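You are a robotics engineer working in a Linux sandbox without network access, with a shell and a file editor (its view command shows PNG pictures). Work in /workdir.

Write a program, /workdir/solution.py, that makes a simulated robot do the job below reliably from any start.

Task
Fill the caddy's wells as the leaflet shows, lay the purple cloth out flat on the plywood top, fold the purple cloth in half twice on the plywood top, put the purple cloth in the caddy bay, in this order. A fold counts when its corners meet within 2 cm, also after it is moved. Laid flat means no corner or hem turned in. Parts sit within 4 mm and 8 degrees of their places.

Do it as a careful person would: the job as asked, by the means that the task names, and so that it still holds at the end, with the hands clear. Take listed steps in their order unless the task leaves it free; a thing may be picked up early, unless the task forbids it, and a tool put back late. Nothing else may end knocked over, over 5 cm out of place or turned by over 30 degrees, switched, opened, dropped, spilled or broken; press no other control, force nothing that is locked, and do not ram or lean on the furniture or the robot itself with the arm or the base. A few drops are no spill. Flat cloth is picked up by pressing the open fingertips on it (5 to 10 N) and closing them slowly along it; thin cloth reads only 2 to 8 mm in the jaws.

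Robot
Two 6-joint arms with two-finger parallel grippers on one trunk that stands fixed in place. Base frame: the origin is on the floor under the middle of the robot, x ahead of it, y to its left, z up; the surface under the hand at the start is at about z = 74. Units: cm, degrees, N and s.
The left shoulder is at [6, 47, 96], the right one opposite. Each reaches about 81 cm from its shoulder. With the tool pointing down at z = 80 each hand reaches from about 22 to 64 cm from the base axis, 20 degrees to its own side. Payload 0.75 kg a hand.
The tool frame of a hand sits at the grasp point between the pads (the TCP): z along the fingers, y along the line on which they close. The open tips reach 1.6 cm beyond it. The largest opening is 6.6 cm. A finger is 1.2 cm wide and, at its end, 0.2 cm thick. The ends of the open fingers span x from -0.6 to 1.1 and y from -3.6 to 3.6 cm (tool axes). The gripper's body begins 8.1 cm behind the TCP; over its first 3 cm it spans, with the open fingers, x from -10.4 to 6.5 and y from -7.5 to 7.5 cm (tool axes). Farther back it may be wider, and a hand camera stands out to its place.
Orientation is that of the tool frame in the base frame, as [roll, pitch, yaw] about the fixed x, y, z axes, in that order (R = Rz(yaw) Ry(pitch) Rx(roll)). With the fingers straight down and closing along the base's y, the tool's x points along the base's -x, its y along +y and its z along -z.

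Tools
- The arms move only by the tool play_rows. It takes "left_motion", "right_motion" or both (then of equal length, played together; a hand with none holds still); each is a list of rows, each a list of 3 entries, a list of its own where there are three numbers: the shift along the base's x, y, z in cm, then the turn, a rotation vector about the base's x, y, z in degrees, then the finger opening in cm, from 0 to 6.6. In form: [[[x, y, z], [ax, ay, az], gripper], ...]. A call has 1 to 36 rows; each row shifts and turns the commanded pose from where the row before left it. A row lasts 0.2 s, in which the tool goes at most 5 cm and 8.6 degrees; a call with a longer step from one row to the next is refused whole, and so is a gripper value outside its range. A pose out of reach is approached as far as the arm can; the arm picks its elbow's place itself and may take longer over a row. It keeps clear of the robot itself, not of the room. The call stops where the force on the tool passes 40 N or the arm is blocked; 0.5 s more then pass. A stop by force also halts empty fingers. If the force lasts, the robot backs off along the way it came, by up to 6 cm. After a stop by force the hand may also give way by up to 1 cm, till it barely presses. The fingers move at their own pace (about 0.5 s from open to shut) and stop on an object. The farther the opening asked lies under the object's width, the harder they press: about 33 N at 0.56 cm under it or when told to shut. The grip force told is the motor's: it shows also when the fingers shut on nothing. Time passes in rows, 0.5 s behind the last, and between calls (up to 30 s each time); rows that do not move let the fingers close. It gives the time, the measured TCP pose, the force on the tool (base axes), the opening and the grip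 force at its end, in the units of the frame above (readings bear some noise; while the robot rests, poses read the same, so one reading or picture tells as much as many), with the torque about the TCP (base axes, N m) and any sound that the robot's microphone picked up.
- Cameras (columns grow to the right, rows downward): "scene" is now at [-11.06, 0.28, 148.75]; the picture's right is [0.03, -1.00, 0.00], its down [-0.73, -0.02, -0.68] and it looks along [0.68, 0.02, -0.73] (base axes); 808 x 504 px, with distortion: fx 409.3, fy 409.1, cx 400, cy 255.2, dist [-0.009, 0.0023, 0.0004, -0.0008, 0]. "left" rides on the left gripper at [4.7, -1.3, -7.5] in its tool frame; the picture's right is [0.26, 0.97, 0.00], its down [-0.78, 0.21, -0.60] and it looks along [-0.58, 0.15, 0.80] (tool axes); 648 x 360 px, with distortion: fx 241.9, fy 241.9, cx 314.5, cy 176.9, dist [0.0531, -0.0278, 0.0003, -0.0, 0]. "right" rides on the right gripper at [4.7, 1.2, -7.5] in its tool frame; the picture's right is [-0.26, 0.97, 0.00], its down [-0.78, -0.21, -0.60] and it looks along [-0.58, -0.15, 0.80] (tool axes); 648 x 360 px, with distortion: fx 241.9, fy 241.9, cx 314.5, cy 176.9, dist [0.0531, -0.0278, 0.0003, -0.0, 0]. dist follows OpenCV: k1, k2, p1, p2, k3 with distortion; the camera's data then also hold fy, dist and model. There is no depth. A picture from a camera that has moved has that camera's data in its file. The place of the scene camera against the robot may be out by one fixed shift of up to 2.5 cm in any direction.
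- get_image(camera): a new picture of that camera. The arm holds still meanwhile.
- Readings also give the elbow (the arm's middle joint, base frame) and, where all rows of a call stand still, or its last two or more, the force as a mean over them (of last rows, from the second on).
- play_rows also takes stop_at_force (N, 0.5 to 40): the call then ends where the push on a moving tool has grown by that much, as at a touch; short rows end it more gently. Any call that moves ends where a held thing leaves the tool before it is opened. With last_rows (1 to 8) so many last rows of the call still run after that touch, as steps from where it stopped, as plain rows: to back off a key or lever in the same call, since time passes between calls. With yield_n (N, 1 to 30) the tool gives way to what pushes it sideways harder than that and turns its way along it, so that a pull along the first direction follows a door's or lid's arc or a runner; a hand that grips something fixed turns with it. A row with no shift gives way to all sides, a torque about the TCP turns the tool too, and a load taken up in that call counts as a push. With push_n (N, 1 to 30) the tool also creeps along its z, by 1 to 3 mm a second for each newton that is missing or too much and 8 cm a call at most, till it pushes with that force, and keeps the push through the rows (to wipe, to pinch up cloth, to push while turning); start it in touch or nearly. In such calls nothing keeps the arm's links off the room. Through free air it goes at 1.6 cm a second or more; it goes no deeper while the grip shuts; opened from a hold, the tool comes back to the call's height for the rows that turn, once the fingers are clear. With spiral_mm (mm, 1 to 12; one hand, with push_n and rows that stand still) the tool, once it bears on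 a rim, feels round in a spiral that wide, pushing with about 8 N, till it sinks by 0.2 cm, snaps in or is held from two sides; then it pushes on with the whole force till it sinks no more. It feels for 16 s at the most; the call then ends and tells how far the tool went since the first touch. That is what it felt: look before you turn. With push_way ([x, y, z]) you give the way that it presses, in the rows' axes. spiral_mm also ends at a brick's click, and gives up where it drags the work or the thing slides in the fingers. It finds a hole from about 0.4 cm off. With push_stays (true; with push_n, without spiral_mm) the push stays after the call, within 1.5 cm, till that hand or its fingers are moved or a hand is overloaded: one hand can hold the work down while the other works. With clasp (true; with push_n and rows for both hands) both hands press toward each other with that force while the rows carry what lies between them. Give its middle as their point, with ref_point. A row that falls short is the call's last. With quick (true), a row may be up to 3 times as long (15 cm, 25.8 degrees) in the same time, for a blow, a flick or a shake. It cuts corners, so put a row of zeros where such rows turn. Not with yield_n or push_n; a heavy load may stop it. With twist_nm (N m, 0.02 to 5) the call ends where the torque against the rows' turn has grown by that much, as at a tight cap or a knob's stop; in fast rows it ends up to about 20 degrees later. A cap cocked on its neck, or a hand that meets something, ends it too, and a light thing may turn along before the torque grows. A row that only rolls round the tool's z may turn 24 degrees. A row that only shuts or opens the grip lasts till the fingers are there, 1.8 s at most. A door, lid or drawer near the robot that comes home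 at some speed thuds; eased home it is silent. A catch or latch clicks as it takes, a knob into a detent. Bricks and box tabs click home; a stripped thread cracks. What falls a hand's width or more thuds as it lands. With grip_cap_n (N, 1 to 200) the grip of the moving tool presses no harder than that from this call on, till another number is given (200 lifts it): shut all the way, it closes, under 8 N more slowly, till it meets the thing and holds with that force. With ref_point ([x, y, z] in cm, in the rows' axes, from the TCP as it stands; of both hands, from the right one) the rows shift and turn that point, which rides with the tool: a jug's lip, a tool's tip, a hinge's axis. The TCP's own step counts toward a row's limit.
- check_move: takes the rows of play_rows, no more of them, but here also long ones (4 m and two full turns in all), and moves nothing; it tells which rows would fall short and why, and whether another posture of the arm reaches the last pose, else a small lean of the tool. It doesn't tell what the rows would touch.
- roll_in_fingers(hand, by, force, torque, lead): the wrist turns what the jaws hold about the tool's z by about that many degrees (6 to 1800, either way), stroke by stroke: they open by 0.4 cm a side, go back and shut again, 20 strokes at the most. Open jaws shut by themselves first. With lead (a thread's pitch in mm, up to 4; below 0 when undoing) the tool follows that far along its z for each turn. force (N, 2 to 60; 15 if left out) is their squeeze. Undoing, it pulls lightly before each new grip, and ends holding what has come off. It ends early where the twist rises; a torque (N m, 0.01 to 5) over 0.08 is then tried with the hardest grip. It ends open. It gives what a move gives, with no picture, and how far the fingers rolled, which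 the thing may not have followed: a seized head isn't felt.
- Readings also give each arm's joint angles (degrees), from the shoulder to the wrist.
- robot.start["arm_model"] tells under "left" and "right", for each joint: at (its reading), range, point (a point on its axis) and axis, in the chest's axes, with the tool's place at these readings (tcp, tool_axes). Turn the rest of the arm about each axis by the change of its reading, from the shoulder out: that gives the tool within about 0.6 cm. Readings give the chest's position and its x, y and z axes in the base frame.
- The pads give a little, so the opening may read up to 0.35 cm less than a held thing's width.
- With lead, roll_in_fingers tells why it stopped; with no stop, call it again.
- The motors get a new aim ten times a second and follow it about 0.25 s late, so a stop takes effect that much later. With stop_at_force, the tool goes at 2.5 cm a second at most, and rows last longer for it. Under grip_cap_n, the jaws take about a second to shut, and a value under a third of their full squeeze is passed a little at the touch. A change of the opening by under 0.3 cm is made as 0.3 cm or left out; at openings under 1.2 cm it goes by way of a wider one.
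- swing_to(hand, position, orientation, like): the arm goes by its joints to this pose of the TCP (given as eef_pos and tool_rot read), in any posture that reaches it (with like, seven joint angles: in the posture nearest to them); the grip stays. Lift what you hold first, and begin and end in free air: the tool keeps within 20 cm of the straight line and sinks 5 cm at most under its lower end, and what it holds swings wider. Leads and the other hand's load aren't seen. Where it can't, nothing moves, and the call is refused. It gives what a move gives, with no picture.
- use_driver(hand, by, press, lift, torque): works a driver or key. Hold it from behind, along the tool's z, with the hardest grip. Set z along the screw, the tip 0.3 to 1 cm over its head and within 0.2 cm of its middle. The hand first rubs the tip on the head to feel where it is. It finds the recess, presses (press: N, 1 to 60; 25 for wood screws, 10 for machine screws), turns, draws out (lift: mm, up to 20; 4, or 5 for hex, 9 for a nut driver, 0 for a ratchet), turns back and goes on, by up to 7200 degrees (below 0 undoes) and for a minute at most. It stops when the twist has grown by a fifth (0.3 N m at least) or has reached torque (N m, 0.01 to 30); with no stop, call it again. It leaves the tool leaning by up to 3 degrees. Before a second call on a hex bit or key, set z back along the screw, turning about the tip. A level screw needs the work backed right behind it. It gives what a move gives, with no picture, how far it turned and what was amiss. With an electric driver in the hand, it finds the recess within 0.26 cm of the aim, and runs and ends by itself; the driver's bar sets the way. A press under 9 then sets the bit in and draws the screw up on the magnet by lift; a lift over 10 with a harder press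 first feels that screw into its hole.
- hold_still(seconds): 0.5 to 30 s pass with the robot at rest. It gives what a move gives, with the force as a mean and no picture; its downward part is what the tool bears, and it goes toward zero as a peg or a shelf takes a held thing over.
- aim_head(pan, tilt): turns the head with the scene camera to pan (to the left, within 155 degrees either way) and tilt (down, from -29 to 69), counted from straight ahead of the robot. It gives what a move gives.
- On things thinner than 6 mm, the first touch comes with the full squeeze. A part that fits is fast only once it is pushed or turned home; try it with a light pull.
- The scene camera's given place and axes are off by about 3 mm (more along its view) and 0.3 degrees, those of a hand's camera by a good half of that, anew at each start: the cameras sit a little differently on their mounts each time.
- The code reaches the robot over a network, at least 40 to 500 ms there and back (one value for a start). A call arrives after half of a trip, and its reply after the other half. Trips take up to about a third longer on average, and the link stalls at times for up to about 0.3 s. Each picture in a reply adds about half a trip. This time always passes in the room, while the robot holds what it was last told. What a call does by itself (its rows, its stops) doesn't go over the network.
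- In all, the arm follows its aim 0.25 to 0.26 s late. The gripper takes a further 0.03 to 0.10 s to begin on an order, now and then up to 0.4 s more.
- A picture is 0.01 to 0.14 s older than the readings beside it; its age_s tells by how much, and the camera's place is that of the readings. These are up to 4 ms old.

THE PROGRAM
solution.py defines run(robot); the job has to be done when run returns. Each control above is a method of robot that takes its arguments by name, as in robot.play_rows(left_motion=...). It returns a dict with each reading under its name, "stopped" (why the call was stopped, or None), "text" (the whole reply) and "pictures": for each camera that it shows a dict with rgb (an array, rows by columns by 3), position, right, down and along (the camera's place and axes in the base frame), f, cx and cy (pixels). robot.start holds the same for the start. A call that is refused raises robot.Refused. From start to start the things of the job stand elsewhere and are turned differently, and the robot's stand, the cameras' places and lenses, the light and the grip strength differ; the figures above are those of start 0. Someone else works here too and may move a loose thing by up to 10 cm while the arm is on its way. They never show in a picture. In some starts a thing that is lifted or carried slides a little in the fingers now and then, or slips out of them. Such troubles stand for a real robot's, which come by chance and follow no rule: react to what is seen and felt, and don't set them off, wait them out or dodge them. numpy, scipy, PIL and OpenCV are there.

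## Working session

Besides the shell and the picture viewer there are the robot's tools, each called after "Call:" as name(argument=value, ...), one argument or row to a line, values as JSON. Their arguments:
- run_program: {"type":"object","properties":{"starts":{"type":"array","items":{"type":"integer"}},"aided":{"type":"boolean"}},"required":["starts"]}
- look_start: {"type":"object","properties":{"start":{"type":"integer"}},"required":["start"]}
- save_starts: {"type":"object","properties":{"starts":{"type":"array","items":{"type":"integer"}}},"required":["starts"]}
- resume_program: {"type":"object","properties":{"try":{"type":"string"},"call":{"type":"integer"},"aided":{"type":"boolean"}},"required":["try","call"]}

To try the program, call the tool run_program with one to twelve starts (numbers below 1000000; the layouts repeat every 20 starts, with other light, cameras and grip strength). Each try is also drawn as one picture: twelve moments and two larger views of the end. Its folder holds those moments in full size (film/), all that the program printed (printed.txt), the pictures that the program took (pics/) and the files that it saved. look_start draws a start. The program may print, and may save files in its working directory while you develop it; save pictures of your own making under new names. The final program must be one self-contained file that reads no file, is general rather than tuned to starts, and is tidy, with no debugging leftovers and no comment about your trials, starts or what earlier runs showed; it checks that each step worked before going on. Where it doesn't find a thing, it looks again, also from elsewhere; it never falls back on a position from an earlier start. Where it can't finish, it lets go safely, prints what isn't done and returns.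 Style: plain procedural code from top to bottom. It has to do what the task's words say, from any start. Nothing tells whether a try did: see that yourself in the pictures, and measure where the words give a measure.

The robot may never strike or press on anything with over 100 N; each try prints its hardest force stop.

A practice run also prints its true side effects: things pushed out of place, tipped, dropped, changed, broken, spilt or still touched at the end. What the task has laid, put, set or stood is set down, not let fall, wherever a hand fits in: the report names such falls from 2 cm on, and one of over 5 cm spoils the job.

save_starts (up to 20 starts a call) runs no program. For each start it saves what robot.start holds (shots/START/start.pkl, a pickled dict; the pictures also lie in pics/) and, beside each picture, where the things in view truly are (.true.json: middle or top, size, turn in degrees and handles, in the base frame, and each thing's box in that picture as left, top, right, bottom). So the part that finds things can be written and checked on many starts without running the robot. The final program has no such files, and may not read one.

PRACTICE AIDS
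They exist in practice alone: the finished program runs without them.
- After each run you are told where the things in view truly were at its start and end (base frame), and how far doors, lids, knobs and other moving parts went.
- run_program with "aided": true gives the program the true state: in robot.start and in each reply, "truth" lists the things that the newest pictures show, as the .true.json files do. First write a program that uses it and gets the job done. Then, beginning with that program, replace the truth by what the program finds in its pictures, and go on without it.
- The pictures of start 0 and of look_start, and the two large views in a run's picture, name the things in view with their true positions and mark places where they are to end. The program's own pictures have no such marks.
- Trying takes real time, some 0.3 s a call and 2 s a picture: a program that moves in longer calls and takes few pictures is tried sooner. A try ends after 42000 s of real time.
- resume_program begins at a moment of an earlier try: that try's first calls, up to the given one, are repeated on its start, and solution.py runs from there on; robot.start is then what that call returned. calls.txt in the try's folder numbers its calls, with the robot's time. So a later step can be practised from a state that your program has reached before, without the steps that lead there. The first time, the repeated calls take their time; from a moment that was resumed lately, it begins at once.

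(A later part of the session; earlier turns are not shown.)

```bash
cd /workdir; cat exp_c5.py; ls runs | sed 's/_start.*//' | uniq -c | tr '\n' ' '; cat tv.py fv.py
```

```text
H = 'left'


def true_corners(job):
    return np.array(job['robot'].truth['purple cloth']['own_corners']) + job['shift']


def see(job, tag):
    move(job, H, [leaning(job, H, np.array([33.0, 58, 106]), job.get('az', 0))], step=4.8, turn=8)
    o = outline_of(scene_look(job), job['table'] + 0.3)
    if o is None:
        park(job, H); o = outline_of(scene_look(job), job['table'] + 0.3)
    if o is None: return None
    t = job['robot'].truth['purple cloth']; c = true_corners(job)
    note('SEE', tag, 'open', t['lies_open'], 'area', area_of(o) / CLOTH_SIDE ** 2, 'top', t['top_z'], c.round(1), 'sides', np.linalg.norm(c - np.roll(c, 1, 0), axis=1).round(1))
    return o


def pose_cost(job, xy, rot):
    pos = at_height(xy, job['table']) - rot @ TIP
    q = joints_at(job, H, pos, rot)
    mount = pos + rot @ np.array([-14, 0, -11.0])
    return 0.05 * abs(q[5]) + 20 * max(0, 3 - joint_margin(q)) + 8 * max(0, 23 - mount[0]) + 8 * max(0, 79 - mount[2])


def pinch_rot(job, xy, ridge, slack=(0, 15, -15, 30, -30, 50, -50, 70, -70)):
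    best = (np.inf,)
    for tilt in (0, 8, -8, 16, -16, 24, -24, 32):
        for off in slack:
            for flip in (0, 180):
                rot = tool_rot(ridge + off + flip, tilt)
                cost = abs(tilt) + 0.5 * abs(off) + pose_cost(job, xy, rot)
                if cost < best[0]:
                    best = (cost, rot, wrap(ridge + off + flip))
    return best[1], best[2]


def hand_outline(job, xy, rot):
    pos = at_height(xy, job['table']) + rot @ np.array([1.5, 0, -12.0])
    move(job, H, [(pos, rot)], grip=FULL_OPEN, step=4.8, turn=8, rest=1)
    cam = hand_look(job, H)
    o = outline_of(cam, job['table'] + 0.3)
    if o is None:
        return None, None
    cam['hidden'] = cv2.dilate(cam['hidden'], np.ones((7, 7), np.uint8))
    ok = visible(cam, project(cam, np.c_[o, np.full(len(o), job['table'] + 0.3)]))
    return o, ndimage.minimum_filter1d(ok, 9, mode='wrap')


def closer_tip(job, tip):
    o, ok = hand_outline(job, tip['xy'], pinch_rot(job, tip['xy'], tip['inward'])[0])
    good = [] if o is None else [(np.linalg.norm(k['xy'] - tip['xy']) + abs(wrap(k['inward'] - tip['inward'])) / 20 + k['angle'] / 50, k['index'], k) for k in tips_of(o, 3, 150) if ok[k['index']]]
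    if not good or min(good)[0] > 12:
        note('no closer tip'); return tip
    note('closer', min(good)[2]['xy'] - tip['xy'])
    return min(good)[2]


def closer_edge(job, xy, inward, rot):
    o, ok = hand_outline(job, xy, rot)
    if o is None: return xy
    rel = turned(o - xy, -inward)
    near = ok & (np.abs(rel[:, 1]) < 1.0) & (np.abs(rel[:, 0]) < 4)
    if not near.any(): note('no closer edge'); return xy
    note('closer edge', np.median(rel[near, 0]))
    return xy + direction(inward) * np.median(rel[near, 0])


def held(job, xy, height, az):
    pos, rot = leaning(job, H, at_height(xy, job['table'] + height + 1.5), az)
    return leaning(job, H, at_height(xy, job['table'] + height) - rot @ TIP, az)


def carry(job, poses, **options):
    for _ in range(3):
        if not move(job, H, poses, **options) or job[H]['opening'] < 0.08:
            break
        here = tool_pose(job, H)[0]
        k = int(np.argmin([np.linalg.norm(p[0] - here) for p in poses]))
        poses = poses[min(k + (k + 1 < len(poses) and np.linalg.norm(poses[k + 1][0] - here) < np.linalg.norm(poses[k + 1][0] - poses[k][0])), len(poses) - 1):]
    note('carried', job[H]['opening'])
    return job[H]['opening'] > 0.08


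def let_go(job, back, opening=3.5):
    set_grip(job, H, opening, 1)
    pos, rot = aimed_pose(job, H)
    move(job, H, [(pos + at_height(direction(back) * 1.5, 2.5), rot), (pos + at_height(direction(back) * 2, 11), rot)])
    job['az'] = float(np.clip(heading(-rot[:, 0]), -100, 100))


def pinch(job, xy_for, rot, openings):
    for attempt, opening in enumerate(openings):
        xy = xy_for(opening)
        pos = at_height(xy, job['table']) - rot @ TIP
        pos[2] += abs(rot[2, 0]) * 0.5
        move(job, H, [(pos + (4 if attempt == 0 else 1.8) * UP, rot), (pos + 0.2 * UP, rot)], grip=opening, step=2.5)
        t0 = job['time']
        play(job, H, still_rows(opening, 2) + [(np.zeros(3), np.zeros(3), g) for g in np.linspace(opening, 0, 6)[1:]] + still_rows(0, 1), push_n=6, push_way=[0, 0, -1])
        if job[H]['grip'] > 0 or job[H]['opening'] > 1.2: set_grip(job, H, 0, 1)
        note('pinch', attempt, 'from', opening, xy, 'pressed', tool_pose(job, H)[0] - pos, 'opening', job[H]['opening'], 'dt', job['time'] - t0)
        if job[H]['opening'] > 0.08:
            return xy
        move(job, H, [(pos + 1.8 * UP, rot)])
        set_grip(job, H, FULL_OPEN, 1)
    move(job, H, [(pos + 9 * UP, rot)], grip=FULL_OPEN)
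    return None


def bay_of(job):
    return job['caddy']['pos'][:2] - [6.4, 0]


def hand_free(job, xy):
    bay = bay_of(job)
    leaflet = np.linalg.norm(np.maximum([bay[0] + 28 - xy[0], xy[1] - bay[1] - 32], 0))
    return (xy[0] >= max(29, bay[0] - 11) and 25 < np.linalg.norm(xy - SHOULDER[H][:2]) < 68 and bay[1] + 17 < xy[1] < bay[1] + 71 and leaflet > 5)


def outside(job, o):
    x, y = (o - bay_of(job)).T
    return np.max([np.maximum(-13.6, 21 - bay_of(job)[0]) - x, y - 74, np.minimum(11 - y, 23 - x), np.minimum(x - 31, 32 - y)])


def room(job, o, xy, way, need):
    limit = max(outside(job, o) + 0.3, 1.0)
    free = [d for d in np.arange(0, need + 0.1, 1.0) if hand_free(job, xy + direction(way) * d) and outside(job, o + direction(way) * d) <= limit]
    return max(free, default=0.0)


def hang_lay(job, tip, reverse):
    tip = closer_tip(job, tip)
    rot, az = pinch_rot(job, tip['xy'] + direction(tip['inward']) * 3, tip['inward'])
    xy = pinch(job, lambda g: tip['xy'] + direction(tip['inward']) * (g / 2 + 0.5), rot, (4.2, 5.4, 6.6))
    if xy is None: return None
    bay = bay_of(job)
    mid = np.array([np.clip(bay[0] + 9, 46, 53), bay[1] + (44 if job['top'] else 59)])
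    way = 0
    az2 = wrap((0 if reverse else 180) + az - tip['inward'])
    if abs(az2) > 90:
        way = 180; az2 = wrap(az2 + 180)
    end = mid + direction(way) * 17.5
    start = end - direction(way) * 41
    if job['shake']:
        at = np.array([45, mid[1] - 8])
        carry(job, [held(job, xy, 16, az), held(job, at, 40, az2)], step=4.2, rest=2)
        scene_look(job); note('hang', true_corners(job).round(0))
        up = np.array([-3, 0, 11.0]); z = np.zeros(3)
        play(job, H, [(d, z, 0) for d in (up, z, -up, z, up, z, -up, z, z, z)], quick=True)
        scene_look(job); note('shaken', true_corners(job).round(0))
    low = 4 if reverse else 1
    poses = [held(job, xy, 16, az)] * (not job['shake']) + [held(job, start, 39, az2), held(job, end - direction(way) * 3, low + 2, az2), held(job, end, low, az2)]
    note('lay', way, reverse, end, az, az2, [round(joint_margin(joints_at(job, H, *p))) for p in poses])
    ok = carry(job, poses, step=4.2)
    let_go(job, way)
    return (end, way) if ok else None


def leading_point(job, o, start, way, mode):
    rel = turned(o - start, -way)
    lead = np.argmax(rel[:, 0] - 1.0 * np.abs(rel[:, 1]))
    tips = [k for k in tips_of(o, 3.5, 112) if np.linalg.norm(k['xy'] - o[lead]) < 5 and abs(wrap(k['inward'] - way - 180)) < 50]
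    return tips[0] if tips else {'xy': o[lead], 'inward': way + 180, 'angle': 180}


def drag(job, o, tip, way, need, mode):
    way = max((way + d for d in (0, 6, -6, 12, -12, 20, -20, 30, -30)), key=lambda w: room(job, o, tip['xy'] + direction(tip['inward']) * 3, w, need) - 0.25 * abs(w - way))
    if tip['angle'] < 180:
        tip = closer_tip(job, tip)
    else:
        tip = dict(tip, xy=closer_edge(job, tip['xy'], tip['inward'], pinch_rot(job, tip['xy'], way)[0]))
    inward = direction(tip['inward'])
    if mode == 'pinch':
        rot, az = pinch_rot(job, tip['xy'] + inward * 3.5, tip['inward'] + 90)
        xy = pinch(job, lambda g: tip['xy'] + inward * (g / 2 + (1.2 if tip['angle'] < 180 else 0.6)), rot, (5.2, 6.6))
        if xy is None: return
        length = room(job, o, xy, way, need)
        note('drag', mode, xy, 'way', way, 'need', need, 'room', length, 'tip', tip['angle'])
        end = xy + direction(way) * length
        carry(job, [held(job, xy + direction(way) * min(3, length), 1.5, az), held(job, end, 1.2, az)], step=2.5, rest=1)
        let_go(job, way)
    else:
        opening = 0 if mode == 'shut' else 3.0
        xy = tip['xy'] + inward * (3.2 if tip['angle'] < 180 else 2.2)
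        rot, az = pinch_rot(job, xy, way)
        length = room(job, o, xy, way, need)
        note('drag', mode, xy, 'way', way, 'need', need, 'room', length, 'tip', tip['angle'])
        end = xy + direction(way) * length
        a, b = held(job, xy, 0.3, az), held(job, end, 0.3, az)
        move(job, H, [(a[0] + 4 * UP, a[1]), a], grip=opening, step=2.5)
        t0 = job['time']
        move(job, H, [a, a, b], step=2.2, rest=1, push_n=job['force'], push_way=[0, 0, -1])
        note('slid', tool_pose(job, H)[0] - b[0], job['time'] - t0)
        pos, rot = tool_pose(job, H)
        move(job, H, [(pos + 10 * UP, rot)])


def flip(job, corner):
    n = unit(corner['goal'] - corner['near']); d = corner['depth']; way = heading(n)
    at = corner['near'] - n * max(d - 5, d / 2)
    rot, az = pinch_rot(job, at, way + 90)
    hand_outline(job, at, rot)
    note('flip', at, corner['goal'], d, true_corners(job).round(0))
    xy = pinch(job, lambda g: at, rot, (4.6, 6.0))
    if xy is None: return
    goal = corner['goal'] - n * 1.0
    span = np.linalg.norm(goal - xy)
    carry(job, [held(job, xy + (goal - xy) * 0.25, 0.35 * span, az), held(job, xy + (goal - xy) * 0.7, 0.4 * span, az), held(job, goal, 4.5, az)], step=2.5, rest=1)
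    let_go(job, way)


def square_of(o):
    middle, yaw, support = fit_square(o)
    gap = np.linalg.norm(o[::2, None] - o[None, ::2], axis=2)
    i, j = np.unravel_index(np.argmax(gap), gap.shape)
    if support < 42:
        middle, yaw = (o[2 * i] + o[2 * j]) / 2, heading(o[2 * i] - o[2 * j]) + 45
    corners = []
    tips = tips_of(o, 3.5, 108)
    for goal in box_corners(middle, yaw, (CLOTH_SIDE, CLOTH_SIDE)):
        near = o[np.argmin(np.linalg.norm(o - goal, axis=1))]
        own = [k for k in tips if np.linalg.norm(k['xy'] - near) < 2.5 and abs(wrap(k['inward'] - heading(middle - goal))) < 35]
        depth = np.linalg.norm(goal - near) * (cv2.pointPolygonTest(o.astype(np.float32), tuple(goal.tolist()), False) < 0)
        corners.append({'goal': goal, 'near': near, 'depth': depth, 'tip': own[0] if own else None})
    note('square', 'support', support, 'long', gap.max(), [(round(c['depth'], 1), c['tip'] is not None) for c in corners])
    return middle, yaw, corners


def fold(job, middle, ways, length, mode):
    T = job['table']
    options = []
    for way in ways:
        edge = middle - direction(way) * length / 2
        far = middle + direction(way) * length / 2
        for az in (way + 90, way - 90):
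            for t in (0, 10, -10, 20, -20):
                options.append((pose_cost(job, edge, tool_rot(az, t)) + pose_cost(job, far, tool_rot(az, t)) + abs(t), way, az, t))
    cost, way, az, t = min(options)
    u = direction(way)
    edge = closer_edge(job, middle - u * length / 2, way, tool_rot(az, t))
    outer = (0.5, -0.6)[mode]
    note('fold mode', mode, 'way', way, 'cost', cost, az, t, edge, 'high', job['high'])
    xy = pinch(job, lambda g: edge + u * (g / 2 + outer), tool_rot(az, t), (5.0, 6.6))
    if xy is None: return
    h = job['high']
    poses = [held(job, edge + u * s, z, az) for s, z in ((6, 0.55 * h), (11, h), (18, h), (length - 5, 0.7 * h), (length - 1.5, 2.5))]
    carry(job, poses[:3], step=2); scene_look(job); note('halfway', true_corners(job).round(1))
    carry(job, poses[3:], step=2, rest=1); scene_look(job); note('before release', true_corners(job).round(1))
    let_go(job, way)
    return way


def run(robot):
    robot = _Spy(robot)
    job = new_job(robot)
    code = int(round(robot.truth['purple cloth']['centre'][0] * 10 + robot.truth['purple cloth']['centre'][1] * 10))
    mode, job['top'], job['shake'], job['force'], job['high'] = VARIANTS.get(code, ('open', False, True, 5, 9))
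    note('variant', code, VARIANTS.get(code))
    move_together(job, {h: [(PARK[h], tool_rot(0))] for h in HANDS}, step=4.8, turn=8)
    find_caddy(job)
    bay = np.array(robot.truth['caddy bay']['top'])
    job['shift'] = job['caddy']['pos'] - (bay + [6.4, 0, -0.4])
    calibrate(job, H, 92)
    o = see(job, 'start')
    last = None; lays = 0; flat = False; flips = 0
    for action in range(9):
        share = area_of(o) / CLOTH_SIDE ** 2
        middle, yaw, corners = square_of(o)
        flaps = [c for c in corners if c['tip'] is None and c['depth'] > 2]
        if robot.truth['purple cloth']['lies_open'] > 0.955 and not flaps:
            flat = True; break
        if share < 0.36 or lays < 2:
            anchor = middle_of(o) + [-3, -3] if last is None else last[0]
            tip = max(tips_of(o), key=lambda k: np.linalg.norm(k['xy'] - anchor) - k['angle'] / 30)
            last = hang_lay(job, tip, job['top'] and lays > 0)
            lays += last is not None
        elif flaps and job['top'] and flips < 4:
            flip(job, max(flaps, key=lambda c: c['depth'])); flips += 1
        elif flaps:
            plans = []
            for c in flaps:
                way = heading(c['near'] - c['goal']); need = 2 * c['depth'] + 11
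                tip = leading_point(job, o, c['near'], way, mode)
                have = max(room(job, o, tip['xy'] + direction(tip['inward']) * 3, way + d, need) - 0.25 * abs(d) for d in (0, 12, -12, 25, -25))
                plans.append((have / need + c['depth'] / 40, have, need, way, tip))
            _, have, need, way, tip = max(plans, key=lambda p: p[0])
            if have < 0.45 * need:
                way += 180
                drag(job, o, leading_point(job, o, middle_of(o), way, mode), way, need - have, mode)
            else:
                drag(job, o, tip, way, need, mode)
        else:
            c = max([c for c in corners if c['tip']], key=lambda c: c['depth'] + room(job, o, c['tip']['xy'] + direction(c['tip']['inward']) * 3, c['tip']['inward'] + 180, 8) / 3)
            drag(job, o, c['tip'], c['tip']['inward'] + 180, c['depth'] + 6, mode)
        o = see(job, action)
        if o is None: return
    else:
        flat = robot.truth['purple cloth']['lies_open'] > 0.9
    if flat:
        middle, yaw, _ = fit_square(o)
        note('flat sides', np.ptp(turned(o, -yaw), axis=0))
        way = fold(job, middle, [yaw + 90 * k for k in range(4)], CLOTH_SIDE, code % 2)
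        o = see(job, 'fold1')
        if way is not None:
            rel = turned(o, -way); m = turned((rel.max(0) + rel.min(0)) / 2, way)
            hand_outline(job, m + direction(way) * 6, pinch_rot(job, m, way)[0])
            fold(job, m, [way + 90, way - 90], CLOTH_SIDE, 1)
            o = see(job, 'fold2')
            hand_outline(job, middle_of(o), pinch_rot(job, middle_of(o), way)[0])


VARIANTS = {735: ('open', 0, 1, 5, 9), 749: ('shut', 0, 1, 5, 6), 825: ('pinch', 0, 1, 5, 9), 658: ('open', 1, 1, 5, 6), 787: ('open', 0, 0, 8, 9), 702: ('shut', 0, 1, 3, 9), 534: ('pinch', 0, 1, 5, 6), 588: ('shut', 1, 1, 5, 9), 800: ('open', 0, 1, 3, 6), 698: ('pinch', 0, 0, 5, 9), 778: ('pinch', 1, 0, 5, 9), 827: ('shut', 0, 0, 8, 6)}
      1 002       6 003       5 004       2 005       8 006       6 007      12 008      10 009      12 010       1 011       1 012       1 013       1 014       1 015       1 016       1 017       1 018       1 019       1 020      12 021       6 022      12 023      12 024 # tv.py cols size dirs : top views of the scene pictures taken with the hand open and away; red = cloth contact path that follows
from dev0 import *
cols,size=int(sys.argv[1]),int(sys.argv[2]);out=[]
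for d in sys.argv[3:]:
    sl='0:'
    if ':' in d: d,sl=d.split(':',1)
    R=recs('runs/'+d,False);A=[];last=R[0]['reply']
    for i,r in enumerate(R):
        if 'left_eef_pos' in r['reply']: last=r['reply']
        if r['name']=='get_image' and 'scene' in r['reply']['pictures'] and (last['left_eef_pos'][1]>54 and last['left_eef_pos'][0]<36 or 'all' in sl): A.append((i,r))
    P=eval('P[%s]'%sl.replace('all',''),dict(P=A[1:]))
    bay=[t for t in R[0]['reply']['truth'] if t['name']=='caddy bay'][0]['top']
    for i,r in P:
        cam=camera_of(getrgb(r['reply']['pictures']['scene']));t=cloth_of(r)
        x0,y0,W=22,bay[1]+8,66;cell=W/size;H=int(size*.86)
        im=top_view(cam,cam['rgb'],(x0,x0+H*cell-cell/2),(y0,y0+W-cell/2),74.5,cell)[0][::-1,::-1].copy()
        im=np.clip(im*(150/max(np.percentile(im.mean(2),70),1)),0,255).astype(np.uint8)
        px=lambda p:(int(size-1-(p[1]-y0)/cell),int(H-1-(p[0]-x0)/cell))
        if t:
            for j,p in enumerate(t['own_corners']): cv2.putText(im,str(j),(px(p)[0]-3,px(p)[1]+3),0,.35,(0,255,0) if p[2]<74.25 else (255,255,255),1)
        nxt=[k for k,_ in A if k>i]
        path=[q['reply']['left_eef_pos'] for q in R[i:(nxt[0] if nxt else len(R))] if q['reply'].get('left_opening',9)<1.5 and q['reply']['left_eef_pos'][2]<84 or q['reply'].get('left_eef_pos',[0,0,99])[2]<77]
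        if path:
            cv2.circle(im,px(path[0]),3,(255,0,0),1);cv2.polylines(im,[np.array([px(p) for p in path])],False,(255,0,0),1)
        cv2.putText(im,'%s c%d %s'%(d.split('start')[1],i,t['lies_open'] if t else ''),(3,12),0,0.42,(255,255,0),1);out.append(im)
    while len(out)%cols: out.append(out[0]*0)
grid(out,cols)
# fv.py run [cols]: all pictures of a fold try; scene as zoomed top views, hand pictures cropped
from dev0 import *
d=sys.argv[1];cols=int(sys.argv[2]) if len(sys.argv)>2 else 5;sl=sys.argv[3] if len(sys.argv)>3 else '0:'
R=recs('runs/'+d,False);out=[];W,Hh=300,220
for i,r in enumerate(R):
    if i==0: continue
    for c,p in r['reply']['pictures'].items():
        if 'file' not in p: continue
        cam=camera_of(getrgb(p));t=cloth_of(r)
        if c=='scene':
            m=np.array(t['centre']) if t else np.array([45,40,74]);u,v=project(cam,m).astype(int)
            u=int(np.clip(u,120,688));v=int(np.clip(v,100,404))
            im=cv2.resize(cam['rgb'][v-88:v+88,u-120:u+120],(W,Hh),interpolation=cv2.INTER_CUBIC)
            if t:
                for j,q in enumerate(t['own_corners']): cv2.circle(im,tuple(((project(cam,np.array(q))-[u-120,v-88])*W/240).astype(int).tolist()),2,(0,255,0),-1)
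        else: im=cv2.resize(cam["rgb"][:,60:590],(W,Hh),interpolation=cv2.INTER_AREA)
        im=np.ascontiguousarray(np.clip(im*(140/max(np.percentile(im.mean(2),75),1)),0,255).astype(np.uint8))
        cv2.putText(im,str(i),(3,12),0,.45,(255,255,0),1);out.append(im)
grid(eval('out[%s]'%sl),cols)
```

```bash
cd /workdir; ls; ls src; cat src/ORDER; wc -l src/*.py; cat mk.sh; ls runs | tail -5
```

```text
__pycache__
capt.py
cv.py
dev0.py
exp_c1.py
exp_c2.py
exp_c3.py
exp_c4.py
exp_c5.py
exp_cal.py
exp_common.py
exp_common2.py
exp_common3.py
exp_common4.py
exp_common5.py
exp_f1.py
exp_f2.py
exp_f3.py
exp_f4.py
exp_f5.py
exp_f6.py
exp_f7.py
exp_f8.py
exp_fine.py
exp_i1.py
exp_m1.py
fake.py
fake2.py
fake3.py
fv.py
jobat.py
lib0.py
mk.sh
mkres.py
mont.py
pics
pp.py
pv.py
runlib.py
runs
sc.py
shots
sm.py
solution.py
src
start0
t1.py
t10.py
t11.py
t12.py
t13.py
t14.py
t15.py
t16.py
t17.py
t18.py
t19.py
t2.py
t20.py
t21.py
t22.py
t23.py
t24.py
t25.py
t26.py
t27.py
t28.py
t29.py
t3.py
t30.py
t31.py
t32.py
t33.py
t34.py
t35.py
t4.py
t5.py
t6.py
t7.py
t8.py
t9.py
tcal.py
tmp
tv.py
txt.py
ORDER
base.py
caddy.py
calib.py
camera.py
clothsee.py
colours.py
dev.py
fill.py
grasp.py
items.py
motion.py
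partsee.py
room.py
base camera colours caddy items room partsee motion calib grasp fill clothsee
  188 src/base.py
  159 src/caddy.py
   76 src/calib.py
  139 src/camera.py
  100 src/clothsee.py
   47 src/colours.py
   70 src/dev.py
  349 src/fill.py
  102 src/grasp.py
  119 src/items.py
  283 src/motion.py
  189 src/partsee.py
  140 src/room.py
 1961 total
#!/bin/sh
# mk.sh exp.py : dev build
cd /workdir
cat $(for m in $(cat src/ORDER); do echo src/$m.py; done) src/dev.py "$@" > solution.py && python3 -m py_compile solution.py && wc -l solution.py
024_start35
024_start36
024_start38
024_start4
024_start7
```

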